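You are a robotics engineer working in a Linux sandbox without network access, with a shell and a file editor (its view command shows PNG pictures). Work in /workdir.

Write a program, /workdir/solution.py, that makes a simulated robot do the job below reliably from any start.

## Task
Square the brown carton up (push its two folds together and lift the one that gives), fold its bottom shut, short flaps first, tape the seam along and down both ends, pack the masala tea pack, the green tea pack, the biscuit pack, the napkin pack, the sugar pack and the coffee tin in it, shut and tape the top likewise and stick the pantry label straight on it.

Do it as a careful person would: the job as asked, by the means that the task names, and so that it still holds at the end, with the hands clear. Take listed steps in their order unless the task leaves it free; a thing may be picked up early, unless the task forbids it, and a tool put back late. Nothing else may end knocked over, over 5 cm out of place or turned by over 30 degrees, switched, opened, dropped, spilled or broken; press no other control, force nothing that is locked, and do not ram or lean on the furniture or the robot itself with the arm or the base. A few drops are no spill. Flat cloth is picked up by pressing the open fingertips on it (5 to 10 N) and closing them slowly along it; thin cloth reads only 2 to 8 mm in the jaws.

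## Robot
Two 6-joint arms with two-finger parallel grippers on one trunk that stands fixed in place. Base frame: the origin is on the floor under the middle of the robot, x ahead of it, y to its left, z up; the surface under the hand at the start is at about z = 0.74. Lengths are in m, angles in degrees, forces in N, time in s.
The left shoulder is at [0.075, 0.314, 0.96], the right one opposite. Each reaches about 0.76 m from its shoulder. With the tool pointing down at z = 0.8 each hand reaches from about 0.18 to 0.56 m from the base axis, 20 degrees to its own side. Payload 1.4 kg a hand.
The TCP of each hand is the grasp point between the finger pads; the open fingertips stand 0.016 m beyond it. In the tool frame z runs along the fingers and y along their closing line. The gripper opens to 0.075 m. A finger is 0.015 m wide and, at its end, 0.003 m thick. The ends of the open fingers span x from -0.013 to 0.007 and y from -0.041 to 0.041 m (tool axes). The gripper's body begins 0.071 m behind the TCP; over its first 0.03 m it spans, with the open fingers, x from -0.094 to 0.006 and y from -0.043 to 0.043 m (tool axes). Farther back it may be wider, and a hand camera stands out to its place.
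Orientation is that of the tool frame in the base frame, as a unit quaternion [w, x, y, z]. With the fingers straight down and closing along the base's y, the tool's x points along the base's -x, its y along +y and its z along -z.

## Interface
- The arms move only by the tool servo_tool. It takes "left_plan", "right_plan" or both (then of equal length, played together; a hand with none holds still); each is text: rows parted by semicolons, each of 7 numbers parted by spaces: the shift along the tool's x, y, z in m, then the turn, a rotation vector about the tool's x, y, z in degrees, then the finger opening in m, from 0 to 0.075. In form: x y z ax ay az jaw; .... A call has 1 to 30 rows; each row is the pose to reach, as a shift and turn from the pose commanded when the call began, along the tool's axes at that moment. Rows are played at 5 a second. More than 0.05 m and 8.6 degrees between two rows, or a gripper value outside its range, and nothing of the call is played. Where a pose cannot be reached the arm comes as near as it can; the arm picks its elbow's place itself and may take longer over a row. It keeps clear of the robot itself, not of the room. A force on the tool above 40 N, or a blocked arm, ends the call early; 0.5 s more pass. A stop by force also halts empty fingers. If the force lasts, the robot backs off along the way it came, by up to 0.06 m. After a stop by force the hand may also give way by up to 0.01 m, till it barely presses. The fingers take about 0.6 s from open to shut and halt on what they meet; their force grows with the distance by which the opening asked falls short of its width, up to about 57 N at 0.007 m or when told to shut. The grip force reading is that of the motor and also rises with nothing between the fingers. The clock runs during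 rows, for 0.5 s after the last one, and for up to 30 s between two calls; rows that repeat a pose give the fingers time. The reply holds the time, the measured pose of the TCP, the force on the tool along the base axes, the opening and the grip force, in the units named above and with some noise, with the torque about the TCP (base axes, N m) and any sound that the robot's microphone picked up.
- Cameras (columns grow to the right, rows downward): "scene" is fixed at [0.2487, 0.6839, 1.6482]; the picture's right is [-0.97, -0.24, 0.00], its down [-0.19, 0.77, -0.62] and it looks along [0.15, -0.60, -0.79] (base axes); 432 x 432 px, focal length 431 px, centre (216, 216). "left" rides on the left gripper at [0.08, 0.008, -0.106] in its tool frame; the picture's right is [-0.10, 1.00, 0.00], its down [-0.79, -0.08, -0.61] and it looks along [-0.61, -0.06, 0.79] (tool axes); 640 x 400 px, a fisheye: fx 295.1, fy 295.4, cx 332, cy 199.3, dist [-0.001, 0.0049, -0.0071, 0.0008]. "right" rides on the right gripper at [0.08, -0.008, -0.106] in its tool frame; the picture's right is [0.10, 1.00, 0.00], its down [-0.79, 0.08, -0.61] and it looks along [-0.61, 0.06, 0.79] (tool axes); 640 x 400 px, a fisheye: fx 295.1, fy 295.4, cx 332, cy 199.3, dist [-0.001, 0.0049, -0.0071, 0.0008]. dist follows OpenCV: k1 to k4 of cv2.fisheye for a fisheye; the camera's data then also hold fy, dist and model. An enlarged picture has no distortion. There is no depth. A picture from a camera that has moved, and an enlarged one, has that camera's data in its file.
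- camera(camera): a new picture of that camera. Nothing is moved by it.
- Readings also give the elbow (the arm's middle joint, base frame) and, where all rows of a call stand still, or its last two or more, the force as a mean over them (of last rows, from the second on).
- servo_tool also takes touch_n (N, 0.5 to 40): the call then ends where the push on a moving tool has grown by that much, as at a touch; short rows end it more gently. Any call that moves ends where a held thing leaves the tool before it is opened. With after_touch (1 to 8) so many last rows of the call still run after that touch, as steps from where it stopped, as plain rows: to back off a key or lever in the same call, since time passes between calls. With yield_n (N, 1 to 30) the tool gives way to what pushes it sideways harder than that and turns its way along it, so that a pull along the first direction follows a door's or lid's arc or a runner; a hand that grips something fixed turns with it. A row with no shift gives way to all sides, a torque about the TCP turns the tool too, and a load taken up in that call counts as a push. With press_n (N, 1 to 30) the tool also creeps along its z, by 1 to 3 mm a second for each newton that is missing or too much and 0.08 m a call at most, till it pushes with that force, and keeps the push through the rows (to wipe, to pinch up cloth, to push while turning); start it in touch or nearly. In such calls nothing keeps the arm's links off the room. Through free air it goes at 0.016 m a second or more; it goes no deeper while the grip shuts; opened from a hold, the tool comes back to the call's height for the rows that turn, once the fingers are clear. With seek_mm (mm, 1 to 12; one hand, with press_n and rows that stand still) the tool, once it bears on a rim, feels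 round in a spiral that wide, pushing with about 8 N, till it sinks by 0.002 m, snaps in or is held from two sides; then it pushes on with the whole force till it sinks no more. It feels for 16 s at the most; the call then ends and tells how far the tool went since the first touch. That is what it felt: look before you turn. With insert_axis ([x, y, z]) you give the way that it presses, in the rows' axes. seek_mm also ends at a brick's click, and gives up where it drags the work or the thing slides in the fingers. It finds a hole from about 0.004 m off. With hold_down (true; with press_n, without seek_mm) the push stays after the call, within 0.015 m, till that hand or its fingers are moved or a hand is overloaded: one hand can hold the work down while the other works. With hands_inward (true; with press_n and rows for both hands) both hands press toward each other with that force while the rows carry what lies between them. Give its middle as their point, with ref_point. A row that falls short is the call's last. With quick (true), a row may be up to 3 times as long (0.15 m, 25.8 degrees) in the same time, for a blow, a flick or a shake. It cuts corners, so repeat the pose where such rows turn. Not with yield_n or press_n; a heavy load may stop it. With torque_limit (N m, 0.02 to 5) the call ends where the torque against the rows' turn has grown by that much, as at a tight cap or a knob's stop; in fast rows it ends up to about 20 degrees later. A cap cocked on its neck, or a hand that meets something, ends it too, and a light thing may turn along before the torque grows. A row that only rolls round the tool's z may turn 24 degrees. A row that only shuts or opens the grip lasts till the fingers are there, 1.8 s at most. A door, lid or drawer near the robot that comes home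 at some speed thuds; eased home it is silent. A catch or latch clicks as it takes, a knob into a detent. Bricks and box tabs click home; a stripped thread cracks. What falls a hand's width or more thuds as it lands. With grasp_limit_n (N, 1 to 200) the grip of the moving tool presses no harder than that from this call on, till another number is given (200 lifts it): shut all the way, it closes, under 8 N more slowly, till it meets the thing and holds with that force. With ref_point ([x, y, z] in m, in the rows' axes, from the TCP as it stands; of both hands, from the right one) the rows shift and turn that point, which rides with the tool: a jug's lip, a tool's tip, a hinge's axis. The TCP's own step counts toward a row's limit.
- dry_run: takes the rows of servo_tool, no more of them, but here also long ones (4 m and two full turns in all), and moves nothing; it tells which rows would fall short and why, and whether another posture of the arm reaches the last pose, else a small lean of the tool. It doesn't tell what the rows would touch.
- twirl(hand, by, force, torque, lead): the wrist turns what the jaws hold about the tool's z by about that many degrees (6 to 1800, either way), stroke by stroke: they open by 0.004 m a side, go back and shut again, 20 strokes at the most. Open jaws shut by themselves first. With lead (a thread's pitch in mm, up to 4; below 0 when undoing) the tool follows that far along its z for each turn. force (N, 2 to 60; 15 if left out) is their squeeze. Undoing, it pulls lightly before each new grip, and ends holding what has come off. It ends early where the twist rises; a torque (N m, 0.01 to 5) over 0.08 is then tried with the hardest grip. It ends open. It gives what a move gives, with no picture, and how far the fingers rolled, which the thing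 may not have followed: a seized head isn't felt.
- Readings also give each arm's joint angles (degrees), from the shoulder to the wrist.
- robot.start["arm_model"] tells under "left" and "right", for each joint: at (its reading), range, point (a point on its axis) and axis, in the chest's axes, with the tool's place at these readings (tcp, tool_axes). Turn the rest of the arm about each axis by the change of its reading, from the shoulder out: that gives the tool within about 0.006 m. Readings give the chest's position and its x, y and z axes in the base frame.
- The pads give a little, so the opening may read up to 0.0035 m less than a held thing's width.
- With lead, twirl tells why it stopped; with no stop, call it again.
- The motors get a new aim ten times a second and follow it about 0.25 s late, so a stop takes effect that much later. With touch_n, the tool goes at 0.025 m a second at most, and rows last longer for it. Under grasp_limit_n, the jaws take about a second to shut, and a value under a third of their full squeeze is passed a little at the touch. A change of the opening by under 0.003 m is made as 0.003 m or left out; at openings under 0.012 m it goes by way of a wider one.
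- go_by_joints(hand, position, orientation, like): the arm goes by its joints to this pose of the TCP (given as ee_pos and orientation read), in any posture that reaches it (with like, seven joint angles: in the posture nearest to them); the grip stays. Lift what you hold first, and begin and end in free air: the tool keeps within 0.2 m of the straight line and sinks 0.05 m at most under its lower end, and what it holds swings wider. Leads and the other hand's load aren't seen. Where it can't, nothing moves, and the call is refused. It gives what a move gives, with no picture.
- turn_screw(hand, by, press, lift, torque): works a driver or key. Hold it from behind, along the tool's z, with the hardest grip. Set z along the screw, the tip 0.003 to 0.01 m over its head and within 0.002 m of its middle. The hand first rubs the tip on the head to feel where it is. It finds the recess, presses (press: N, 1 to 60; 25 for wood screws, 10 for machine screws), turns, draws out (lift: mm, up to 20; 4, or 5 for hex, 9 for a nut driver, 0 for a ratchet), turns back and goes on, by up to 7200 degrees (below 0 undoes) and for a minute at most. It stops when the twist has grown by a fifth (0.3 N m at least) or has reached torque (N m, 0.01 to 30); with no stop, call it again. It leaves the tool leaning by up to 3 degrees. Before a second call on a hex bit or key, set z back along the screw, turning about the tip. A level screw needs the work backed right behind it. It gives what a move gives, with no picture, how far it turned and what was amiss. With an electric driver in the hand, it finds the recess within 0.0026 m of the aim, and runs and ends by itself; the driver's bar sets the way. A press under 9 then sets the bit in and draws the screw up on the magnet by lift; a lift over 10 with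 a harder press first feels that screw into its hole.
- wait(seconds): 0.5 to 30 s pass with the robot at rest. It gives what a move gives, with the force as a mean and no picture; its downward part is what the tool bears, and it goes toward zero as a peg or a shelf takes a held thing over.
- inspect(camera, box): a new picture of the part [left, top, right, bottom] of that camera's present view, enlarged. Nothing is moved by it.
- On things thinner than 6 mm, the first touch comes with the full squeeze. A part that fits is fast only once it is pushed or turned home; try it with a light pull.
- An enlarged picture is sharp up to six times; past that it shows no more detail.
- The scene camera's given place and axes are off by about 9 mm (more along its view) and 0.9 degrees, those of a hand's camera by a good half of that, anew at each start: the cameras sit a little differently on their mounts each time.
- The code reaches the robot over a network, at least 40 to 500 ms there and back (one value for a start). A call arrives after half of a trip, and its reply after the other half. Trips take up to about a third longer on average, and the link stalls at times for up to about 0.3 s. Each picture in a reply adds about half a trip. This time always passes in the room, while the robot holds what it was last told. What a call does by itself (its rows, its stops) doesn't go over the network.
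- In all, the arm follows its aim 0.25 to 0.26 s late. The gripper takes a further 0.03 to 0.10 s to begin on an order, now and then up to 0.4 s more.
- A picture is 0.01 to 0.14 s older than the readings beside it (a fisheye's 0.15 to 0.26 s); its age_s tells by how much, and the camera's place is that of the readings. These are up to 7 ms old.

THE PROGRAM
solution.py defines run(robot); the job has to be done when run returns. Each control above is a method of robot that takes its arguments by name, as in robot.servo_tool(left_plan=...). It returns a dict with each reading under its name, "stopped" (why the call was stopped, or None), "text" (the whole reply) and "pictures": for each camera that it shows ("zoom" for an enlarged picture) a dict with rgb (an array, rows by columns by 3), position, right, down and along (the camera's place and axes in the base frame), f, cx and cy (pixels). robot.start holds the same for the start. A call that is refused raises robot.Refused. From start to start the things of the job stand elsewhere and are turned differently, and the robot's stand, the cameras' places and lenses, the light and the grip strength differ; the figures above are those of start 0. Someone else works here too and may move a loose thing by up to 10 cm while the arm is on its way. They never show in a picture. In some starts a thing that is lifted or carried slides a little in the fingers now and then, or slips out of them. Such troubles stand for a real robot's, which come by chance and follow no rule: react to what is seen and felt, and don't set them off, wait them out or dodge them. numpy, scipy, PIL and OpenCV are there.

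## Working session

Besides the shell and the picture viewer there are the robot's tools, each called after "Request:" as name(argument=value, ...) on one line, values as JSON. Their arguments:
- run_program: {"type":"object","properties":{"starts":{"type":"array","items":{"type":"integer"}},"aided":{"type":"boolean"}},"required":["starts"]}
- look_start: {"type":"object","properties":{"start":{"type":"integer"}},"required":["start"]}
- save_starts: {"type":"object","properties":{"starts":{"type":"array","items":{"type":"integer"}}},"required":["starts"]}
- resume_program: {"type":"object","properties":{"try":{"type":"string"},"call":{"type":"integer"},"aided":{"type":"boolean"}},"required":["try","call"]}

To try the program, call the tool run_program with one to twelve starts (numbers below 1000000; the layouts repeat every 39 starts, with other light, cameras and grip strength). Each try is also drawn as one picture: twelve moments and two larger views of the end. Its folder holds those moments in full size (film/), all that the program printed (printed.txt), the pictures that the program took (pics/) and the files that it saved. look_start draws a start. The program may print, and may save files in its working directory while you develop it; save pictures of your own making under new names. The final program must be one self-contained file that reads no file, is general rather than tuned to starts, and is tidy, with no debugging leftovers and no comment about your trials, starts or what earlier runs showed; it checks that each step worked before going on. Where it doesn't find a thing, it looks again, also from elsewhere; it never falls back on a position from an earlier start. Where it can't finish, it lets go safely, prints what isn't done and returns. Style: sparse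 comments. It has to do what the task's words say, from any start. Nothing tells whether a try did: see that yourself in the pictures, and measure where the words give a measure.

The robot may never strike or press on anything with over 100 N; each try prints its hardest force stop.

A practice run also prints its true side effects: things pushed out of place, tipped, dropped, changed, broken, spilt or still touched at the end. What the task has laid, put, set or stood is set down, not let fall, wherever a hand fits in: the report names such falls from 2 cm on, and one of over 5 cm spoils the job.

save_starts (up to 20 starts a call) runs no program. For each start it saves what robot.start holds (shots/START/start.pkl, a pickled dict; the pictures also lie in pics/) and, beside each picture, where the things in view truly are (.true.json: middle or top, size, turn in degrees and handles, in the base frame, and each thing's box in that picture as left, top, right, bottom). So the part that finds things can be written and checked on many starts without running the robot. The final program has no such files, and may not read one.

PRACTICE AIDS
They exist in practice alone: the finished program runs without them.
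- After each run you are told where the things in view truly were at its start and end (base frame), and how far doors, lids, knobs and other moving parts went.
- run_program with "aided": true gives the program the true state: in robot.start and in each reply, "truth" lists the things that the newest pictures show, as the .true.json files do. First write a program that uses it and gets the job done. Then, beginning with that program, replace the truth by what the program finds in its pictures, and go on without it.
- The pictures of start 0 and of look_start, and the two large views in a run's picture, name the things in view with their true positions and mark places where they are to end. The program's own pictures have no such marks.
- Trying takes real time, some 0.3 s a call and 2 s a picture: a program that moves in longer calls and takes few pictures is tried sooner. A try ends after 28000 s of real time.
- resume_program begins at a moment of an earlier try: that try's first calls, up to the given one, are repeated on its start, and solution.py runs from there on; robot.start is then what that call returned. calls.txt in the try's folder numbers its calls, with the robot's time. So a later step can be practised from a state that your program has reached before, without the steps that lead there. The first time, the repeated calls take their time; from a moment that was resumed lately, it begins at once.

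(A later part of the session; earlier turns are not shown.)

```bash
cd /workdir && sed -i "s/traced('see_carton',lambda r,g,S,\*\*k: f\"q{LOOKS\[-1\]:.2f} \"/traced('see_carton',lambda r,g,S,*a,**k: f\"q{max(LOOKS[-1-len(a):]):.2f} \"/" exp/dev2.py && grep -n "traced('see_carton" exp/dev2.py && cat src/a_base.py src/a_view.py src/b_motion.py
```

```text
80:traced('see_carton',lambda r,g,S,*a,**k: f"q{max(LOOKS[-1-len(a):]):.2f} "+carton_err(g,r))
import functools
import itertools
import math

import cv2
import numpy as np
from scipy.linalg import block_diag
from scipy.optimize import least_squares
from scipy.sparse import coo_matrix
from scipy.sparse.csgraph import connected_components
from scipy.spatial.transform import Rotation

TABLE = 0.74
OPEN = 0.075
HANDS = ('left', 'right')
X, Y, Z = np.eye(3)
TIP = np.array([-0.003, 0, 0.016])


def vec(*a):
    return np.array(a, float)


def unit(v):
    return np.asarray(v, float) / np.linalg.norm(v)


def cross(a, b):
    return vec(a[1] * b[2] - a[2] * b[1], a[2] * b[0] - a[0] * b[2], a[0] * b[1] - a[1] * b[0])


def sind(a):
    return math.sin(math.radians(a))


def cosd(a):
    return math.cos(math.radians(a))


def rot(axis, degrees):
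    return Rotation.from_rotvec(unit(axis) * math.radians(degrees)).as_matrix()


def rotvec(R):
    return Rotation.from_matrix(R).as_rotvec()


def from_rotvec(w):
    return Rotation.from_rotvec(w).as_matrix()


def angle(Ra, Rb):
    return math.degrees(np.linalg.norm(rotvec(Ra.T @ Rb)))


def frame(z, x=None, y=None):
    """Axes with the given z and, as nearly as possible, the given x or y."""
    z = unit(z)
    y = unit(cross(z, x)) if y is None else unit(y - z * (z @ y))
    return np.column_stack([cross(y, z), y, z])


def leaned(azimuth=0.0, tilt=0.0, roll=0.0):
    """Fingers down, then tilted so that they point toward the azimuth."""
    return rot(Z, azimuth) @ rot(Y, -tilt) @ frame(-Z, x=-X) @ rot(Z, roll)


def skew(v):
    return np.cross(np.eye(3), np.asarray(v)[..., None, :])


def wrap(a, period=360.0):
    return (a + period / 2) % period - period / 2


class Pose:
    def __init__(self, p, R=None):
        self.p = np.array(p, float)
        self.R = np.eye(3) if R is None else np.array(R, float)

    def __matmul__(self, other):
        if isinstance(other, Pose):
            return Pose(self.p + self.R @ other.p, self.R @ other.R)
        return np.asarray(other, float) @ self.R.T + self.p

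    def inv(self):
        return Pose(-self.R.T @ self.p, self.R.T)

    def shifted(self, d):
        return Pose(self.p + d, self.R)

    def toward(self, other, t):
        return Pose(self.p + t * (other.p - self.p), self.R @ from_rotvec(t * rotvec(self.R.T @ other.R)))

    def __repr__(self):
        return f'{np.round(self.p, 4).tolist()} x{np.round(self.R[:, 0], 2).tolist()} z{np.round(self.R[:, 2], 2).tolist()}'


class Arm:
    """Closed-form inverse kinematics, with the lengths taken from the robot's own arm model."""
    USED = [0, 1, 3, 4, 5, 6]
    STIFFNESS = vec(80, 80, 80, 10, 10, 10)

    def __init__(self, model, chest):
        q = np.array(model['at'], float)[self.USED]
        self.lo, self.hi = np.array(model['range'], float)[self.USED].T
        p = np.array(model['point'], float)[self.USED] + chest
        a = np.array([unit(model['axis'][i]) for i in self.USED])
        tool = Pose(np.array(model['tcp']) + chest, frame(model['tool_axes'][2], x=model['tool_axes'][0]))
        wrist = p[4] + a[4] * ((p[5] - p[4]) @ a[4])
        self.side = -np.sign(a[0][2])
        self.base = vec(p[0][0], p[0][1], p[1][2])
        self.offset = np.linalg.norm(p[1] - self.base)
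        self.upper, self.fore, self.link = (np.linalg.norm(d) for d in (p[2] - p[1], p[3] - p[2], wrist - p[3]))
        self.wrist = tool.inv() @ wrist
        self.crook = q[1] + q[2] - math.degrees(math.acos((p[3] - p[2])[2] / self.fore))
        self.zero, self.stand = np.zeros(6), Pose(0 * Z)

    def misread(self, q):
        """By how much the joints truly stand beyond their readings: zero errors, sag and play."""
        pose, points, axes = self.chain(q)
        torque = (axes * np.cross(pose @ vec(-0.035, 0, -0.11) - points, -6.9 * Z)).sum(1)
        torque[1] += axes[1] @ cross(points[2] + points[3] - 2 * points[1], -14 * Z)
        return self.zero + vec(0, 0.05, 0.08, 0.27, 0.65, 0.5) * torque + vec(0, 0, 0, 0.04, 0.08, 0.1) * np.tanh(torque / 0.05)

    def true(self, read):
        q = self.solve(read)[0]
        return self.stand @ self.chain(q + self.misread(q))[0] @ self.chain(q)[0].inv() @ read

    def read(self, true):
        true = self.stand.inv() @ true
        q = self.solve(true)[0]
        return self.chain(q - self.misread(q))[0] @ self.chain(q)[0].inv() @ true

    def solve(self, pose):
        """Joint angles for a pose and their least distance from the limits (below 0: out of reach)."""
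        w = pose @ self.wrist - self.base
        heading = math.atan2(w[1], w[0])
        c, s = math.cos(heading), math.sin(heading)
        x, _, z = (pose.R.T @ np.array([[c, -s, 0], [s, c, 0], [0, 0, 1]]))
        pitch = math.atan2(z[0], z[2]) % (2 * math.pi)
        yaw = math.asin(max(-1.0, min(1.0, z[1])))
        b = vec(-math.cos(pitch), 0, math.sin(pitch))
        roll = math.atan2(cross(x, -b) @ z, -x @ b)
        r = math.hypot(w[0], w[1]) - self.offset - self.link * math.sin(pitch)
        h = w[2] - self.link * math.cos(pitch)
        k = (r * r + h * h - self.upper ** 2 - self.fore ** 2) / (2 * self.upper * self.fore)
        bend = math.acos(max(-1.0, min(1.0, k)))
        lift = math.atan2(r, h) - math.atan2(self.fore * math.sin(bend), self.upper + self.fore * math.cos(bend))
        q = np.degrees([-self.side * heading, lift, bend, pitch - lift - bend, self.side * yaw, self.side * roll])
        q += (0, 0, self.crook, -self.crook, 90, 0)
        return q, min((q - self.zero - self.lo).min(), (self.hi - q + self.zero).min(), 150 * (0.985 - k))

    def within(self, q, margin):
        return np.clip(q, self.lo + self.zero + margin, self.hi + self.zero - margin)

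    def margin(self, *poses):
        return min(self.solve(p)[1] for p in poses)

    def nearest(self, pose):
        q, margin = self.solve(pose)
        return pose if margin > 2.5 else self.chain(self.within(np.maximum(q, (-999, -999, 25, -999, -999, -999)), 2.5))[0]

    def chain(self, q):
        """The tool's pose, the joints' places and their axes."""
        heading, lift, bend, wrist, yaw, roll = np.radians(q - (0, 0, self.crook, -self.crook, 90, 0))
        heading, yaw, roll = -self.side * heading, self.side * yaw, self.side * roll
        r, n = vec(math.cos(heading), math.sin(heading), 0), vec(-math.sin(heading), math.cos(heading), 0)
        points = [self.base, self.base + self.offset * r]
        for pitch, length in ((lift, self.upper), (lift + bend, self.fore), (lift + bend + wrist, self.link)):
            a = math.sin(pitch) * r + math.cos(pitch) * Z
            points.append(points[-1] + length * a)
        b = cross(a, n)
        z = math.cos(yaw) * a + math.sin(yaw) * n
        R = frame(z, x=math.sin(roll) * cross(z, b) - math.cos(roll) * b)
        axes = [-self.side * Z, n, n, n, self.side * b, -self.side * z]
        return Pose(points[-1] - R @ self.wrist, R), np.array(points + points[-1:]), np.array(axes)

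    def forward(self, q):
        """The tool's pose and the Jacobian (6 x 6, per radian, about the TCP)."""
        pose, points, axes = self.chain(q)
        return pose, np.vstack([np.cross(axes, pose.p - points).T, axes.T])

    def give(self, pose, direction):
        """How far the TCP yields for each newton in this direction."""
        J = self.forward(self.solve(pose)[0])[1][:3]
        return np.linalg.norm(J @ (direction @ J / self.STIFFNESS))

    def balls(self, q, shape):
        """Balls (x, y, z, radius) that cover the hand of this shape and the arm from the elbow on."""
        pose, points, _ = self.chain(q)
        links = np.vstack([np.linspace(points[2], points[3], 6), np.linspace(points[3], points[4], 3)[1:]])
        return np.vstack([np.c_[pose @ shape[:, :3], shape[:, 3]], np.c_[links, np.full(len(links), 0.042)]])

    def braced(self, pose, loads):
        """The command under which the soft joints rest at this pose with these (point, force) loads on the hand."""
        q = self.solve(pose)[0]
        reached, J = self.forward(q)
        torque = sum(J.T @ np.r_[f, cross(p - pose.p, f)] for p, f in loads)
        bend = torque / self.STIFFNESS
        bend *= min(1.0, 0.08 / (np.linalg.norm(J[:3] @ bend) + 1e-9))
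        return self.chain(q - np.degrees(bend))[0] @ reached.inv() @ pose


def finger_points(jaw):
    rows = [(0.016, -0.013, 0.003), (0.004, -0.022, 0.004), (-0.008, -0.033, 0.006), (-0.021, -0.045, 0.009),
            (-0.035, -0.060, 0.014), (-0.053, -0.100, 0.024)]
    return np.array([(x, s * (jaw / 2 + t * w), z) for z, back, t in rows for s in (1, -1)
                     for x, w in ((0.007, 1), ((0.007 + back) / 2, 1), (back, 0.4 if z < 0.01 else 1))])


FINGERS = finger_points(0.0)


def against(point, normal, R):
    """The pose in which the shut fingertips touch a face at this point."""
    return Pose(point - R @ TIP - normal * ((FINGERS[:6] - TIP) @ R.T @ normal).min(), R)


@functools.lru_cache
def hand_shape(jaw):
    """Balls (x, y, z, radius) in the tool frame: fingers, rails, motor and camera."""
    fingers = finger_points(jaw)
    rails = [(x, y, -0.075, 0.016) for x in (-0.085, -0.06, -0.035, -0.009) for y in (-0.034, 0, 0.034)]
    motor = [(-0.044, 0, z, 0.032) for z in (-0.11, -0.14, -0.17, -0.195)]
    camera = [(0.02, 0, -0.115, 0.012), (0.05, 0, -0.125, 0.012), (0.085, 0, -0.12, 0.022)]
    return np.vstack([np.c_[fingers, np.zeros(len(fingers))], rails, motor, camera])


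def gap(balls, boxes):
    """The least distance from balls to boxes, each given as (pose, half sizes)."""
    if not boxes:
        return 1.0
    p, R, half = (np.array(a) for a in zip(*[(pose.p, pose.R, size) for pose, size in boxes]))
    d = np.abs((balls[None, :, :3] - p[:, None]) @ R) - half[:, None]
    return (np.linalg.norm(np.maximum(d, 0), axis=2) + np.minimum(d.max(2), 0) - balls[:, 3]).min()


def gap_between(a, b):
    """The distance between the balls of two arms, less the berth that the robot keeps."""
    ra, rb = (c[:, 3] + np.minimum(1.3 * c[:, 3], 0.028) for c in (a, b))
    return (np.linalg.norm(a[:, None, :3] - b[None, :, :3], axis=2) - ra[:, None] - rb).min() - 0.005


class View:
    """A picture and the camera that took it."""

    def __init__(self, picture):
        self.rgb = np.ascontiguousarray(picture['rgb'][..., :3])
        self.pose = Pose(picture['position'], frame(picture['along'], x=picture['right']))
        self.f = vec(picture['f'], picture.get('fy', picture['f']))
        self.c = vec(picture['cx'], picture['cy'])
        self.k = np.array(picture['dist'], float) if picture.get('model') == 'fisheye' else None

    def bend(self, t):
        s = t * t
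        return t * (1 + s * (self.k[0] + s * (self.k[1] + s * (self.k[2] + s * self.k[3]))))

    def project(self, points, pose=None):
        pose = pose or self.pose
        v = (np.asarray(points, float) - pose.p) @ pose.R
        if self.k is None:
            return v[..., :2] / np.maximum(v[..., 2:], 1e-3) * self.f + self.c
        r = np.linalg.norm(v[..., :2], axis=-1, keepdims=True) + 1e-12
        return v[..., :2] / r * self.bend(np.minimum(np.arctan2(r, v[..., 2:]), 1.5)) * self.f + self.c

    def rays(self, pixels):
        m = (np.asarray(pixels, float) - self.c) / self.f
        if self.k is None:
            v = np.concatenate([m, np.ones_like(m[..., :1])], -1)
            return v / np.linalg.norm(v, axis=-1, keepdims=True) @ self.pose.R.T
        r = np.linalg.norm(m, axis=-1, keepdims=True) + 1e-12
        t = r.copy()
        for _ in range(6):
            t += r - self.bend(t)
        return np.concatenate([m / r * np.sin(t), np.cos(t)], -1) @ self.pose.R.T

    def on_level(self, pixels, z):
        d = self.rays(pixels)
        return self.pose.p + d * ((z - self.pose.p[2]) / np.minimum(d[..., 2:], -1e-3))

    def sample(self, points, image=None):
        px = self.project(points).astype(np.float32)
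        return cv2.remap(self.rgb if image is None else image, px[..., 0], px[..., 1], cv2.INTER_LINEAR)


FRAME = [(Pose([0.5, 0, TABLE - 0.1]), vec(0.45, 1, 0.1)), (Pose([0.0, 0, 0.872]), vec(0.158, 0.45, 0.023)),
         (Pose([-0.04, 0, 1.3]), vec(0.03, 0.04, 0.5))] + [(Pose([0.06, y, 0.95]), vec(0.05, 0.05, 0.06)) for y in (0.3, -0.3)]
SWEEP = np.radians([0.55, 0.55, 0.5, 0.28, 0.22, 0.11])


class Failed(Exception):
    pass


class Rig:
    """Both arms: keeps the commanded poses and turns waypoints into rows."""

    def __init__(self, robot):
        self.robot = robot
        self.last, self.ended = robot.start, None
        chest = np.array(robot.start['chest position'])
        self.arm = {h: Arm(robot.start['arm_model'][h], chest) for h in HANDS}
        self.given = {h: self.reading(h).inv() @ View(robot.start['pictures'][h]).pose for h in HANDS}
        self.mount = dict(self.given)
        self.sent = {h: self.reading(h) for h in HANDS}
        self.cmd = {h: self.pose(h) for h in HANDS}
        self.jaw = {h: min(OPEN, self.width(h)) for h in HANDS}
        self.load, self.weight, self.heard = dict.fromkeys(HANDS), dict.fromkeys(HANDS), ''
        self.feel()

    def feel(self):
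        self.balls = {h: self.arm[h].balls(self.joints(h), self.shape(h)) for h in HANDS}

    def pose(self, hand):
        return self.arm[hand].true(self.reading(hand))

    def reading(self, hand):
        w, x, y, z = self.last[hand + '_orientation']
        return Pose(self.last[hand + '_ee_pos'], Rotation.from_quat([x, y, z, w]).as_matrix())

    def joints(self, hand):
        return self.arm[hand].solve(self.pose(hand))[0]

    def width(self, hand):
        return self.last[hand + '_gripper_width']

    def force(self, hand):
        return np.array(self.last[hand + '_wrist_force'])

    def move(self, left=None, right=None, speed=0.15, spin=40.0, **options):
        """Each hand gets a list of waypoints: a pose, an opening, or (pose, opening). Both lists are played in step."""
        plans = {h: p if isinstance(p, list) else [p] for h, p in (('left', left), ('right', right)) if p is not None}
        rows = {h: [] for h in plans}
        at = {h: (self.cmd[h], self.jaw[h]) for h in plans}
        for k in range(max(len(p) for p in plans.values())):
            goal, n = {}, 1
            for h, plan in plans.items():
                w = plan[k] if k < len(plan) else None
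                goal[h] = at[h] if w is None else w if isinstance(w, tuple) else (w, at[h][1]) if isinstance(w, Pose) else (at[h][0], w)
                n = max(n, np.linalg.norm(goal[h][0].p - at[h][0].p) / (0.2 * min(speed, 0.235)),
                        angle(goal[h][0].R, at[h][0].R) / (0.2 * min(spin, 41.0)))
            n = math.ceil(n - 1e-6)
            for h in plans:
                (a, ja), (b, jb) = at[h], goal[h]
                rows[h] += [(self.bearing(h, a.toward(b, i / n)), ja + (jb - ja) * i / n) for i in range(1, n + 1)]
            at = goal
        rows = self.smoothed(rows)
        total = len(next(iter(rows.values())))
        size = math.ceil(total / math.ceil(total / 30))
        for first in range(0, total, size):
            if self.play({h: r[first:first + size] for h, r in rows.items()}, **options):
                return self.ended
        self.cmd.update({h: self.arm[h].nearest(at[h][0]) for h in plans})
        return None

    def bearing(self, hand, pose):
        """The nearest command within reach that brings the hand, with what it carries, to this pose."""
        arm, weight = self.arm[hand], self.weight[hand]
        return arm.nearest(pose if weight is None else arm.braced(pose, [(pose @ weight[0], -weight[1] * Z)]))

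    def smoothed(self, rows):
        """Splits the steps that have grown too long where a pose was out of reach."""
        out = {h: [(self.arm[h].true(self.sent[h]), None)] for h in rows}
        for step in zip(*rows.values()):
            ends = {h: (out[h][-1][0], *row) for h, row in zip(rows, step)}
            n = math.ceil(max(max(np.linalg.norm(b.p - a.p) / 0.048, angle(a.R, b.R) / 8.3, 0.1) for a, b, _ in ends.values()))
            for h, (a, b, jaw) in ends.items():
                out[h] += [(a.toward(b, i / n), jaw) for i in range(1, n + 1)]
        return {h: r[1:] for h, r in out.items()}

    def play(self, rows, **options):
        for h, part in rows.items():
            back = self.sent[h].inv()
            steps = [(back @ self.arm[h].read(pose), jaw) for pose, jaw in part]
            options[h + '_plan'] = '; '.join(
                ' '.join(f'{v:.5f}' for v in (*s.p, *np.degrees(rotvec(s.R)), min(max(jaw, 0), OPEN))) for s, jaw in steps)
        self.last = self.robot.servo_tool(**options)
        self.ended = self.last['stopped'] or next((f'{k}: {v}' for k, v in self.last.items() if 'out of reach' in k), None)
        self.heard += ' '.join(str(v) for k, v in self.last.items() if 'sound' in k or 'heard' in k)
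        for h, part in rows.items():
            self.sent[h], self.jaw[h] = self.arm[h].read(part[-1][0]), part[-1][1]
            if self.ended:
                self.rebase(h)
        self.feel()
        return self.ended

    def rebase(self, hand):
        self.cmd[hand], self.sent[hand] = self.pose(hand), self.reading(hand)

    def shape(self, hand, jaw=None):
        if self.load[hand] is None:
            return hand_shape(self.jaw[hand] if jaw is None else jaw)
        return np.vstack([hand_shape(round(self.width(hand), 3)), self.load[hand]])

    def room(self, hand, q, boxes, shape=None):
        """How far the arm at these joint angles stays from the boxes, the robot and the other arm."""
        other = HANDS[hand == 'left']
        balls = self.arm[hand].balls(q, self.shape(hand) if shape is None else shape)
        return min(gap(balls, boxes + FRAME), gap_between(balls, self.balls[other]))

    def clearance(self, hand, pose, boxes, jaw=0.0, tips=True):
        """The room that the hand has at this pose, or -1 out of reach. Its fingertips may be at the table."""
        q, reach = self.arm[hand].solve(pose)
        if reach < 4:
            return -1.0
        balls = self.arm[hand].balls(q, hand_shape(jaw))
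        return min(gap(balls if tips else balls[18:], boxes), gap(balls[18:], FRAME))

    def route(self, hand, a, b, room, margin):
        """Joint angles that lead from a to b and keep this margin, or less near the ends. Two trees grow toward each other."""
        arm, random = self.arm[hand], np.random.default_rng(0)
        ends = [(q, room(q) - 0.003) for q in (a, b)]

        def toward(p, q):
            t, length, last = 0.0, np.abs(q - p) @ SWEEP + 1e-9, p
            while last is not q:
                here = q if t >= 1 else p + t * (q - p)
                spare = room(here) - min(margin, *[least + 0.1 * np.abs(here - end) @ SWEEP for end, least in ends])
                if spare < 0:
                    break
                last, t = here, t + (spare + 0.008) / length
            return last

        def grow(tree, q):
            way = min(tree, key=lambda way: np.abs(way[-1] - q) @ SWEEP)
            tree.append(way + [toward(way[-1], q)])
            return tree[-1]

        if toward(a, b) is b:
            return [a, b]
        trees = [[[a]], [[b]]]
        for k in range(600):
            spread = 8 + k / 8
            q = arm.within(a + (b - a) * random.random() + spread * (random.normal(size=6) * (0.6, 0.7, 0.7, 1, 1, 1) - (0, 0.4, 0.3, 0, 0, 0)), 3)
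            if q[2] < 35 or np.abs(arm.solve(arm.chain(q)[0])[0] - q).max() > 1:
                continue
            first = grow(trees[k % 2], q)
            second = grow(trees[1 - k % 2], first[-1])
            if second[-1] is first[-1]:
                way = (first + second[-2::-1])[::1 - k % 2 * 2]
                for _ in range(2):
                    way = [p + t * (q - p) for p, q in zip(way, way[1:]) for t in (0, 1 / 3, 2 / 3)] + [b]
                    short = [way[0]]
                    while len(way) > 1:
                        way = way[next((i for i in range(len(way) - 1, 1, -1) if toward(way[0], way[i]) is way[i]), 1):]
                        short.append(way[0])
                    way = short
                return way
        return None

    def travel(self, hand, goal, boxes, jaw=None, speed=0.2, spin=40.0):
        """Goes to a pose by the joints, round whatever is in the way."""
        arm, jaw = self.arm[hand], self.jaw[hand] if jaw is None else jaw
        narrow = min(jaw, self.jaw[hand])
        shape = self.shape(hand, narrow)
        a, b = (arm.within(arm.solve(p)[0], 1) for p in (self.cmd[hand], goal))
        ways = (self.route(hand, a, b, lambda q: self.room(hand, q, boxes, shape), margin) for margin in (0.03, 0.02, 0.012))
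        way = next(filter(None, ways), None)
        if way is None:
            raise Failed(f'no free way for the {hand} hand')
        poses = []
        for p, q in zip(way, way[1:]):
            poses += [arm.chain(r)[0] for r in np.linspace(p, q, int(np.abs(q - p).max() / 7) + 2)[1:]]
            poses.append(poses[-1])
        self.move(**{hand: [(p, narrow) for p in poses[:-2] + [goal]] + [jaw] * int(jaw > narrow)}, speed=speed, spin=spin)
        astray = np.linalg.norm(self.pose(hand).p - goal.p) > 0.007 or angle(self.pose(hand).R, goal.R) > 2.5
        if astray and not self.ended and self.load[hand] is None:
            self.rebase(hand)
            self.move(**{hand: goal}, speed=0.08)
        return self.ended

    def settle(self, hand, goal, weights=(1, 1, 1), within=0.002):
        """Makes up for friction and sag till the hand stands at the goal. Returns what it added to the command."""
        for _ in range(3):
            miss = (goal.p - self.pose(hand).p) * weights
            if np.linalg.norm(miss) < within or np.linalg.norm(self.cmd[hand].p + miss - goal.p) > 0.03:
                break
            self.move(**{hand: self.cmd[hand].shifted(0.9 * miss)}, speed=0.05)
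        return self.cmd[hand].p - goal.p

    def wait(self, seconds):
        self.last = self.robot.wait(seconds=seconds)

    def touch(self, hand, direction, reach, step=0.005):
        """Steps along a direction till the hand no longer follows. False if nothing was met."""
        start, stuck = self.cmd[hand], 0.0
        for k in range(1, round(reach / step) + 1):
            before = self.pose(hand).p
            self.move(**{hand: start.shifted(k * step * direction)}, speed=0.05)
            went = (self.pose(hand).p - before) @ direction
            stuck = stuck + step - went if went < 0.5 * step else 0.0
            if self.ended or stuck > 0.0065 and k > 2:
                return True
        return False

    def look(self, hand):
        view = View(self.robot.camera(camera=hand)['pictures'][hand])
        view.hand, view.jaw, view.read = hand, self.width(hand), view.pose @ self.given[hand].inv()
        return self.place(view)

    def place(self, view):
        """Gives a hand's picture the true pose of its camera and a mask of what the gripper leaves free."""
        mount = self.mount[view.hand]
        view.pose = self.arm[view.hand].true(view.read) @ mount
        rows, columns = np.indices(view.rgb.shape[:2])
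        hidden = (np.hypot(columns - view.c[0], rows - view.c[1]) > 308).astype(np.uint8)
        fingers = finger_points(view.jaw)
        body = [(x, y, z) for x in (-0.098, 0.008) for y in np.linspace(-0.05, 0.05, 5) for z in (-0.068, -0.085, -0.16)]
        for part in [np.vstack([fingers[s * fingers[:, 1] > 0], (0.008, s * (view.jaw / 2 + 0.032), -0.058)]) for s in (1, -1)] + [body]:
            cv2.fillConvexPoly(hidden, cv2.convexHull(np.round(view.project(part, mount)).astype(np.int32)), 1)
        view.free = cv2.dilate(hidden, np.ones((7, 7), np.uint8)) == 0
        return view
```

```bash
cd /workdir && cat src/f_scene.py src/g_goods.py
```

```text
def find_placard(points):
    """A box round the leaning board at the back, from the points seen on it."""
    points = points[(points[:, 2] > 0.79) & (points[:, 2] < 1.02) & (points[:, 0] > 0.5) & (points[:, 0] < 1.0) & (np.abs(points[:, 1] - 0.05) < 0.42)]
    if len(points) < 20:
        return []
    terms = np.c_[np.ones(len(points)), points[:, 1:] - (0, TABLE)]
    plane = least_squares(lambda c: (terms @ c - points[:, 0]) / 0.003, (np.median(points[:, 0]) - 0.06, 0, 0.4), loss='cauchy').x
    on = points[np.abs(terms @ plane - points[:, 0]) < 0.008]
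    y = np.percentile(on[:, 1], (2, 98)).mean()
    foot = Pose([plane[0] + plane[1] * y, y, TABLE], frame(vec(plane[2], 0, 1), y=vec(plane[1], 1, 0)))
    return [box_of(foot, block((0, -0.225, 0), (0.1, 0.225, 0.3)))]


class Scene:
    """Where the things on the table are."""

    def __init__(self, rig, views, points):
        sight = Sight(rig, views)
        self.fixed, self.goods, self.carton = find_placard(points), {}, None
        self.sheet, self.gun, self.gun_home, self.label, self.sight = None, None, None, None, sight
        self.sheet = self.sure('carton', find_sheet(sight))
        self.gun = self.sure('tape gun', find_gun(sight, self.boxes()))
        self.label = self.sure('label', find_label(sight))
        self.fixed.append(box_of(self.label, FEEDER))
        for name in GOODS:
            self.goods[name] = self.sure(name, find_good(sight, name, self.boxes()))
        corners = np.vstack([pose @ (CORNERS * half) for pose, half in self.boxes()[len(self.fixed):]])
        self.low, self.high = corners[:, :2].min(0), corners[:, :2].max(0)
        bare = sight.plan(TABLE, lambda p: p.table)[30:90].mean(0) > 0.5
        self.high[1] = max(y for y, ok in zip(TABLETOP[0, :, 1], bare) if y < self.high[1] + (0.16 if ok else 0.0))
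        self.low[0] = max(self.low[0], 0.19)

    @staticmethod
    def sure(name, found):
        if found[1] < 0.5:
            raise Failed(f'the {name} was not found')
        return found[0]

    def boxes(self, *but):
        boxes = list(self.fixed) + [(pose, GOODS[name][1] / 2) for name, pose in self.goods.items() if name not in but]
        if self.sheet is not None and 'carton' not in but:
            boxes.append(box_of(self.sheet, SHEET[0]))
        if self.carton is not None and 'carton' not in but:
            boxes += self.carton.boxes()
        if self.gun is not None and 'gun' not in but:
            boxes += [box_of(self.gun, part) for part in GUN + [GUN_HEAD]]
        if self.label is not None and 'label' not in but:
            boxes.append(box_of(self.label, LABEL))
        return boxes

    def on_sheet(self, point, margin=0.0):
        return self.sheet is not None and gap(np.r_[point[:2], TABLE, 0][None], [(box_of(self.sheet, SHEET[0])[0], vec(0.1355, 0.2115, 1))]) < -margin

    def inland(self, points):
        """How far points lie within the part of the table that is known to bear things."""
        return np.minimum(points[..., :2] - self.low, self.high - points[..., :2]).min(-1)


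def heading(arm, point):
    return math.degrees(math.atan2(point[1] - arm.base[1], point[0] - arm.base[0]))


def rest(rig, scene, *hands):
    for hand in hands or HANDS:
        if np.linalg.norm(rig.cmd[hand].p - sided(hand, *SURVEY[-1]).p) > 0.01:
            rig.travel(hand, sided(hand, *SURVEY[-1]), scene.boxes(), jaw=OPEN if rig.load[hand] is None else None)


def meet(rig, scene, goals, jaw=0.0):
    """Both hands go to their poses, the first after the second has made way."""
    first, second = goals
    arm = rig.arm[first]
    if gap_between(arm.balls(arm.solve(goals[first])[0], rig.shape(first, OPEN)), rig.balls[second]) < 0.03:
        rest(rig, scene, second)
    for hand, goal in goals.items():
        rig.travel(hand, goal, scene.boxes(), jaw=jaw)


def vantage(rig, hand, points, boxes, normal=None):
    """A free pose from which the hand's camera has these points in view, and faces their normal if one is given."""
    arm, mount, lens, s = rig.arm[hand], rig.mount[hand], rig.lens[hand], 1 if hand == 'left' else -1
    here, options = arm.solve(rig.cmd[hand])[0], []
    for swerve, tilt, roll, far in itertools.product((0, -15, 15, -30, -45), (25, 40, 55, 70), range(-60, 61, 30), (0.3, 0.36, 0.42, 0.48)):
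        aim = leaned(heading(arm, points.mean(0)) + s * swerve, tilt, s * roll)
        pose = Pose(points.mean(0) - far * aim[:, 2] - aim @ rot(Y, 22) @ mount.p, aim @ rot(Y, 22))
        q, reach = arm.solve(pose)
        if reach > 8:
            seen = lens.sample(lens.pose @ (pose @ mount).inv() @ points[None], lens.free.astype(np.float32)).mean()
            seen += 0 if normal is None else min(-aim[:, 2] @ normal, 0.7)
            options.append((seen - 0.5 * far - abs(swerve) / 300 - np.abs(q - here).max() / 1500, q, pose))
    options.sort(key=lambda o: -o[0])
    return next((pose for _, q, pose in options if rig.room(hand, q, boxes, rig.shape(hand, OPEN)) > 0.03), sided(hand, *SURVEY[1]))


def overview(rig, scene, parts, hands=HANDS):
    """Each hand takes a picture of these shapes from its own side."""
    points = np.vstack(parts)
    for hand in hands:
        rig.travel(hand, vantage(rig, hand, points, scene.boxes()), scene.boxes(), jaw=OPEN)
    return Sight(rig, [rig.look(hand) for hand in hands])


def see_carton(rig, scene, *others, **free):
    """Finds the carton about where it should be, or else in one of these other states."""
    for wider in (False, True):
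        scene.sight = look_round(rig, scene) if wider else overview(rig, scene, scene.carton.outline())
        carton, quality = max((find_carton(scene.sight, guess, **free) for guess in (scene.carton, *others)), key=lambda f: f[1])
        if quality > 0.7:
            scene.carton = carton
            return carton
    raise Failed('the carton does not stand as it should')


def see_sheet(rig, scene):
    pose, quality = find_sheet(overview(rig, scene, [scene.sheet @ SHEET[0]]), scene.sheet)
    if quality < 0.7:
        pose, quality = find_sheet(look_round(rig, scene))
    if quality < 0.7:
        raise Failed('the flat carton was lost')
    scene.sheet = pose
    return pose


def look_round(rig, scene, postures=(1, 2, 4, 6), hands=HANDS):
    """New pictures of the whole table."""
    views = []
    rest(rig, scene)
    for hand in hands:
        for pose in (sided(hand, *SURVEY[k]) for k in postures):
            if rig.clearance(hand, pose, scene.boxes(), OPEN) > 0.02:
                rig.travel(hand, pose, scene.boxes(), jaw=OPEN)
                views.append(rig.look(hand))
    return Sight(rig, views)


def reaching(rig, hand, point, tilts=(0, 10, 20, 30, 40, 50), roll=0):
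    """The most upright pose with the TCP at this point that is well within reach."""
    poses = [Pose(point, leaned(heading(rig.arm[hand], point), tilt, roll)) for tilt in tilts]
    return next((p for p in poses if rig.arm[hand].margin(p, p.shifted(0.06 * Z)) > 8), None)


def feel_table(rig, scene):
    """Each hand touches the bare table at three places far apart."""
    touches, views, boxes = [], [], scene.boxes()
    for hand in HANDS:
        spots = [reaching(rig, hand, p + (TABLE + 0.016) * Z, (0, 10, 20)) for p in TABLETOP[::4, ::4][outside(boxes, 0.032)[::4, ::4]]
                 if scene.inland(p) > 0.015 and p[0] > 0.24]
        spots = [p for p in spots if p and rig.room(hand, rig.arm[hand].solve(p.shifted(0.03 * Z))[0], boxes, hand_shape(0.0)) > 0.022][::2]
        if len(spots) < 3:
            continue
        for spot in max(itertools.combinations(spots[::1 + len(spots) // 40], 3), key=lambda c: abs(cross(c[1].p - c[0].p, c[2].p - c[0].p)[2])):
            rig.travel(hand, spot.shifted(0.05 * Z), boxes, jaw=0.0)
            views.append(rig.look(hand))
            rig.move(**{hand: spot.shifted(0.016 * Z)}, speed=0.08)
            if rig.touch(hand, -Z, 0.045):
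                touches.append((hand, rig.reading(hand)))
            rig.move(**{hand: spot.shifted(0.06 * Z)})
        rest(rig, scene, hand)
    return touches, views


def take_stock(rig):
    """Checks the arms against what they see and feel, and finds the things."""
    for last in (False, True):
        views = survey(rig)
        points = calibrate(rig, views)
        rig.grey = {h: table_colour([v for v in views if v.hand == h]) for h in HANDS}
        rig.lens = {v.hand: v for v in views}
        try:
            touches, more = feel_table(rig, Scene(rig, views, points))
            return Scene(rig, views, calibrate(rig, views + more, touches))
        except Failed:
            if last:
                raise


SOFT = 11
TILTS = (0, 10, -10, 20, -20, 30, -30, 40)
AT_END, IN_MIDDLE = ((25, -0.023), (30, -0.016), (21, -0.025), (35, -0.016)), ((-4, 0.012), (0, 0.02), (-8, 0.004), (-16, -0.012), (5, 0.026))
PACKING = {'masala tea pack': AT_END, 'green tea pack': AT_END, 'biscuit pack': IN_MIDDLE, 'napkin pack': IN_MIDDLE,
           'sugar pack': ((0, 0.005), (-8, 0), (8, 0.012), (-14, -0.005)), TIN: ((-3, 0), (-9, 0), (3, 0.002))}


def twins(name, pose):
    """The poses in which a good looks the same."""
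    return [pose @ Pose(0 * Z, rot(Z, a)) for a in range(0, 360, 30 if name == TIN else 180)]


def grip_on(name, tilt, offset=0.0, lean=0):
    """The hand's pose in a good's frame."""
    height, R = GOODS[name][1][2], rot(X, lean) @ leaned(0, tilt)
    return Pose(vec(offset, 0, height / 2 - min(0.021, height - 0.01)) - R @ TIP, R)


def opening(name, slack):
    return min(OPEN, GOODS[name][1][1] + 2 * slack)


def hold_at(rig, hand, name, pose, grip, boxes):
    """The hand's pose with this grip on a good that stands at this pose, or None if it doesn't fit there."""
    for twin in twins(name, pose):
        at = twin @ grip
        if all(rig.clearance(hand, at.shifted(up * Z), boxes, opening(name, 0.008)) > 0.007 for up in (0.06, 0)):
            return at
    return None


def ways_to_take(rig, hand, name, pose, boxes, leans=(0, 12, -12)):
    for lean, tilt in itertools.product(leans, TILTS):
        if hold_at(rig, hand, name, pose, grip_on(name, tilt, 0, lean), boxes):
            yield tilt, 0.0, lean


def see_good(rig, scene, name, hand):
    """Looks at a good from where the hand is. True if it is about where it was thought to be."""
    old = scene.goods[name]
    others = [(pose, GOODS[n][1] / 2) for n, pose in scene.goods.items() if n != name]
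    pose, quality = find_good(Sight(rig, [rig.look(hand)]), name, others, old)
    if quality < 0.5:
        find_again(rig, scene, name)
        return False
    scene.goods[name] = Pose(pose.p, old.R if name == TIN else pose.R)
    return np.linalg.norm(pose.p - old.p) < 0.025 and (name == TIN or abs(wrap(yaw_of(pose) - yaw_of(old), 180)) < 25)


def find_again(rig, scene, name):
    taken = scene.boxes(name, 'carton')
    for postures in ((1, 2, 4, 6), (0, 3, 5, 6)):
        pose, quality = find_good(look_round(rig, scene, postures), name, taken)
        if quality > 0.5:
            scene.goods[name] = pose.shifted(SHEET_TOP * Z * scene.on_sheet(pose.p))
            return
    raise Failed(f'the {name} was lost')


def pick(rig, scene, name, hand, way):
    """Takes a good and lifts it a little. Returns the grip, or None if the good has moved or was missed."""
    boxes, size = scene.boxes(name), GOODS[name][1]
    at = hold_at(rig, hand, name, scene.goods[name], grip_on(name, *way), boxes)
    rest(rig, scene, HANDS[hand == 'left'])
    rig.travel(hand, at.shifted(0.06 * Z), scene.boxes(), jaw=OPEN)
    if not see_good(rig, scene, name, hand):
        return None
    at = min((twin @ grip_on(name, *way) for twin in twins(name, scene.goods[name])), key=lambda p: angle(p.R, at.R))
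    jaw = next((j for j in (opening(name, 0.014), opening(name, 0.011)) if rig.clearance(hand, at, boxes, j) > 0.007), opening(name, 0.008))
    rig.move(**{hand: (at.shifted(0.035 * Z), jaw)}, speed=0.1)
    trim = rig.settle(hand, at.shifted(0.035 * Z), within=0.003)
    rig.move(**{hand: at.shifted(trim)}, speed=0.06)
    if not rig.ended and rig.pose(hand).p[2] < at.p[2] + 0.009:
        rig.settle(hand, at, within=0.003)
        rig.move(**{hand: [0.0] * 6}, grasp_limit_n=SOFT)
        if abs(rig.width(hand) - size[1]) < 0.008:
            grip = (at @ grip_on(name, *way).inv()).inv() @ Pose(rig.pose(hand).p, at.R)
            grip = Pose(grip.p * (1, 0, 1), grip_on(name, way[0]).R) if not way[2] else grip_on(name, *way[:2])
            rig.move(**{hand: rig.cmd[hand].shifted(0.06 * Z)}, speed=0.08)
            if holding(rig, hand, name):
                rig.load[hand] = np.c_[grip.inv() @ (CORNERS * (size / 2 - 0.006)), np.full(8, 0.006)]
                return grip
    rig.move(**{hand: [jaw, jaw, at.shifted(0.07 * Z)]}, speed=0.1)
    return None


def holding(rig, hand, name):
    return rig.width(hand) > GOODS[name][1][1] - 0.012


def let_go(rig, hand, jaw):
    rig.load[hand] = None
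    rig.move(**{hand: [jaw] * 4})


def put(rig, scene, name, hand, grip, goal):
    """Carries a good to a pose on the table and sets it down. False if it slipped out on the way."""
    boxes = scene.boxes(name)
    at = hold_at(rig, hand, name, goal, grip, boxes) or max((twin @ grip for twin in twins(name, goal)), key=lambda p: rig.clearance(hand, p, boxes))
    rig.travel(hand, at.shifted(0.06 * Z), boxes, speed=0.15)
    if not holding(rig, hand, name):
        rig.load[hand] = None
        find_again(rig, scene, name)
        return False
    rig.move(**{hand: at.shifted(0.015 * Z)}, speed=0.08)
    trim = rig.settle(hand, at.shifted(0.015 * Z), within=0.003)
    rig.move(**{hand: at.shifted(trim - 0.003 * Z)}, speed=0.04)
    let_go(rig, hand, opening(name, 0.008))
    rig.move(**{hand: at.shifted(0.06 * Z)}, speed=0.1)
    scene.goods[name] = goal
    return True


def free_spots(scene, name, zones, spacing):
    """Poses on the table, clear of these zones and with room for the fingers, the nearest first."""
    size, here = GOODS[name][1], scene.goods[name].p
    spaces = [cv2.distanceTransform(free.astype(np.uint8), cv2.DIST_L2, 5) * 0.005 - size[1] / 2 - margin for free, margin in (
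        (outside(scene.boxes(name)), spacing), (outside(zones) & (scene.inland(TABLETOP) > 0.006), 0.004))]
    space, spots = np.minimum(*spaces), []
    for yaw in (0,) if name == TIN else range(0, 180, 30):
        i, j = np.round((size[0] - size[1] + 0.01) / 0.01 * vec(cosd(yaw), sind(yaw))).astype(int)
        free = np.minimum.reduce([np.roll(space, (s * i, s * j), (0, 1)) for s in (-1, 0, 1)])[::2, ::2] > 0
        spots += [flat((*p[:2], yaw), TABLE + size[2] / 2) for p in TABLETOP[::2, ::2][free] if p[1] > 0 and math.hypot(p[0] - 0.06, p[1] - 0.3) < 0.57]
    return sorted(spots, key=lambda s: np.linalg.norm(s.p - here))


def handy(rig, name, pose, boxes):
    return next(ways_to_take(rig, 'left', name, pose, boxes, (0,)), None) is not None


def packing_way(rig, name, pose, boxes):
    """A grip on a good that stands here with which the left hand also fits into the carton."""
    return next(((*way, 0) for way in PACKING[name] if hold_at(rig, 'left', name, pose, grip_on(name, *way), boxes)), None)


def plan_carry(rig, scene, name, spots, hands=HANDS):
    """The hand, its way of gripping and the goal with which a good gets to the first spot that will do."""
    boxes = scene.boxes(name)
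    ways = [(hand, way) for hand in hands for way in itertools.islice(ways_to_take(rig, hand, name, scene.goods[name], boxes), 4)]
    for spot in spots if ways else ():
        for hand, way in ways:
            if hold_at(rig, hand, name, spot, grip_on(name, way[0]), boxes):
                return hand, way, spot
    return None


def fingertip_on(rig, hand, points, boxes):
    """The hand's axes for pressing its shut fingertips down on all of these points."""
    for tilt, roll in itertools.product((20, 30, 40, 50, 57, 64), (0, 60, -60, 90, -90)):
        R = leaned(heading(rig.arm[hand], points[0]), tilt, roll)
        if all(rig.clearance(hand, against(p, Z, R), boxes, tips=False) > 0.008 for p in (points[0] + 0.035 * Z, points[0], points[-1])):
            return R
    return None


def pressed_along(rig, hand, path, press, pull):
    """Commands under which the fingertips press down and then pull along a path."""
    way = unit(path[-1].p - path[0].p)
    return [rig.arm[hand].braced(p, [(p @ TIP, press * Z - (k > 0) * pull * way)]) for k, p in enumerate(path)]


def plan_drag(rig, scene, name):
    """The hand, its axes and the goal with which a good is drawn to where it is easier to take."""
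    start, boxes, size = scene.goods[name], scene.boxes(name), GOODS[name][1]
    outline = np.c_[CORNERS * (size / 2 - 0.012) * (1, 1, 0), np.full(8, 0.012)]
    outline = np.vstack([outline[::2], outline[::2] * (0, 1, 1, 1)])

    def room(pose):
        return gap(np.c_[pose @ outline[:, :3] - (size[2] / 2 - 0.003) * Z, outline[:, 3]], boxes)

    options = []
    for hand, heading in itertools.product(HANDS, range(90, 271, 15)):
        for far in np.arange(0.015, 0.25, 0.015):
            goal = start.shifted(far * rot(Z, heading) @ X)
            if room(goal) < min(0.008, room(start)) or scene.inland(goal.p) < 0.05:
                break
            reach = np.linalg.norm((goal.p - rig.arm[hand].base)[:2])
            if far > 0.025:
                options.append((max(reach, 0.47) + 0.15 * far + 0.02 * (hand == 'right') + max(0.03 - room(goal), 0), hand, goal))
    options.sort(key=lambda o: o[0])
    for sure in (True, False):
        for _, hand, goal in options[:150]:
            if not sure or next(ways_to_take(rig, hand, name, goal, boxes), None):
                R = fingertip_on(rig, hand, [p @ (size[2] / 2 * Z) for p in (start, goal)], boxes)
                if R is not None:
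                    return hand, R, goal
    return None


def drag(rig, scene, name, hand, R, goal):
    """Presses the shut fingertips on a good and draws it over the table."""
    top = GOODS[name][1][2] / 2 * Z
    rest(rig, scene, HANDS[hand == 'left'])
    rig.travel(hand, against(scene.goods[name].p + top + 0.03 * Z, Z, R), scene.boxes(), jaw=OPEN)
    if not see_good(rig, scene, name, hand):
        return
    start, way = scene.goods[name], goal.p - scene.goods[name].p
    above = against(start.p + top + 0.012 * Z - 0.005 * unit(way), Z, R)
    rig.move(**{hand: [0.0, 0.0, above]}, speed=0.08)
    rig.settle(hand, above, within=0.003)
    if rig.touch(hand, -Z, 0.035):
        at = rig.pose(hand)
        rig.move(**{hand: pressed_along(rig, hand, [at.shifted(t * way) for t in np.linspace(0, 1, 6)], 4, 1.5)}, speed=0.05)
        scene.goods[name] = start.shifted((rig.pose(hand).p - at.p) * (1, 1, 0))
    rig.move(**{hand: [rig.pose(hand), (rig.pose(hand).shifted(0.05 * Z), OPEN)]}, speed=0.08)
    see_good(rig, scene, name, hand)


def in_zones(name, pose, zones):
    return not outside(zones)[~outside([(pose, GOODS[name][1] / 2 - 0.009)])].all()


def plan_clearing(rig, scene, name, zones, later):
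    """The next move that brings a good nearer to a free spot where the left hand can take it later."""
    boxes = scene.boxes(name, 'carton') + later
    spots = (s for spacing in (0.03, 0.016) for s in free_spots(scene, name, zones, spacing) if s.p[1] > 0.21 or handy(rig, name, s, boxes))
    if plan := plan_carry(rig, scene, name, spots, ['left']):
        return plan
    if scene.goods[name].p[1] < 0.05 and not any(scene.on_sheet(p.p) for p in scene.goods.values()):
        z = TABLE + SHEET_TOP + GOODS[name][1][2] / 2
        spots = [flat((x, y, yaw), z) for x in (0.32, 0.35, 0.38, 0.29, 0.41, 0.44) for y in (0, -0.04) for yaw in (90, 60, 120, 0, 30, 150)]
        return plan_carry(rig, scene, name, (s for s in spots if scene.on_sheet(s.p, 0.05) and handy(rig, name, s, scene.boxes(name))), ['right'])
    return None


def clear(rig, scene, zones, later, urgent=None):
    """Moves the goods out of the zones, to where they can be taken while the boxes in later stand on the table."""
    for _ in range(24):
        if urgent:
            todo = [n for n, p in scene.goods.items() if in_zones(n, p, urgent)]
        else:
            todo = [n for n, p in scene.goods.items()
                    if in_zones(n, p, zones) or p.p[1] < 0.2 and not handy(rig, n, p, scene.boxes(n, 'carton') + later)]
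        if not todo:
            return
        todo.sort(key=lambda n: (not scene.on_sheet(scene.goods[n].p), -scene.goods[n].p[1]))
        for name in todo:
            if plan := plan_clearing(rig, scene, name, zones, later):
                if grip := pick(rig, scene, name, *plan[:2]):
                    put(rig, scene, name, plan[0], grip, plan[2])
                break
        else:
            name, plan = next(((n, plan) for n in todo if (plan := plan_drag(rig, scene, n))), (None, None))
            if plan is None:
                break
            drag(rig, scene, name, *plan)
    raise Failed('no room could be made for the carton')
```

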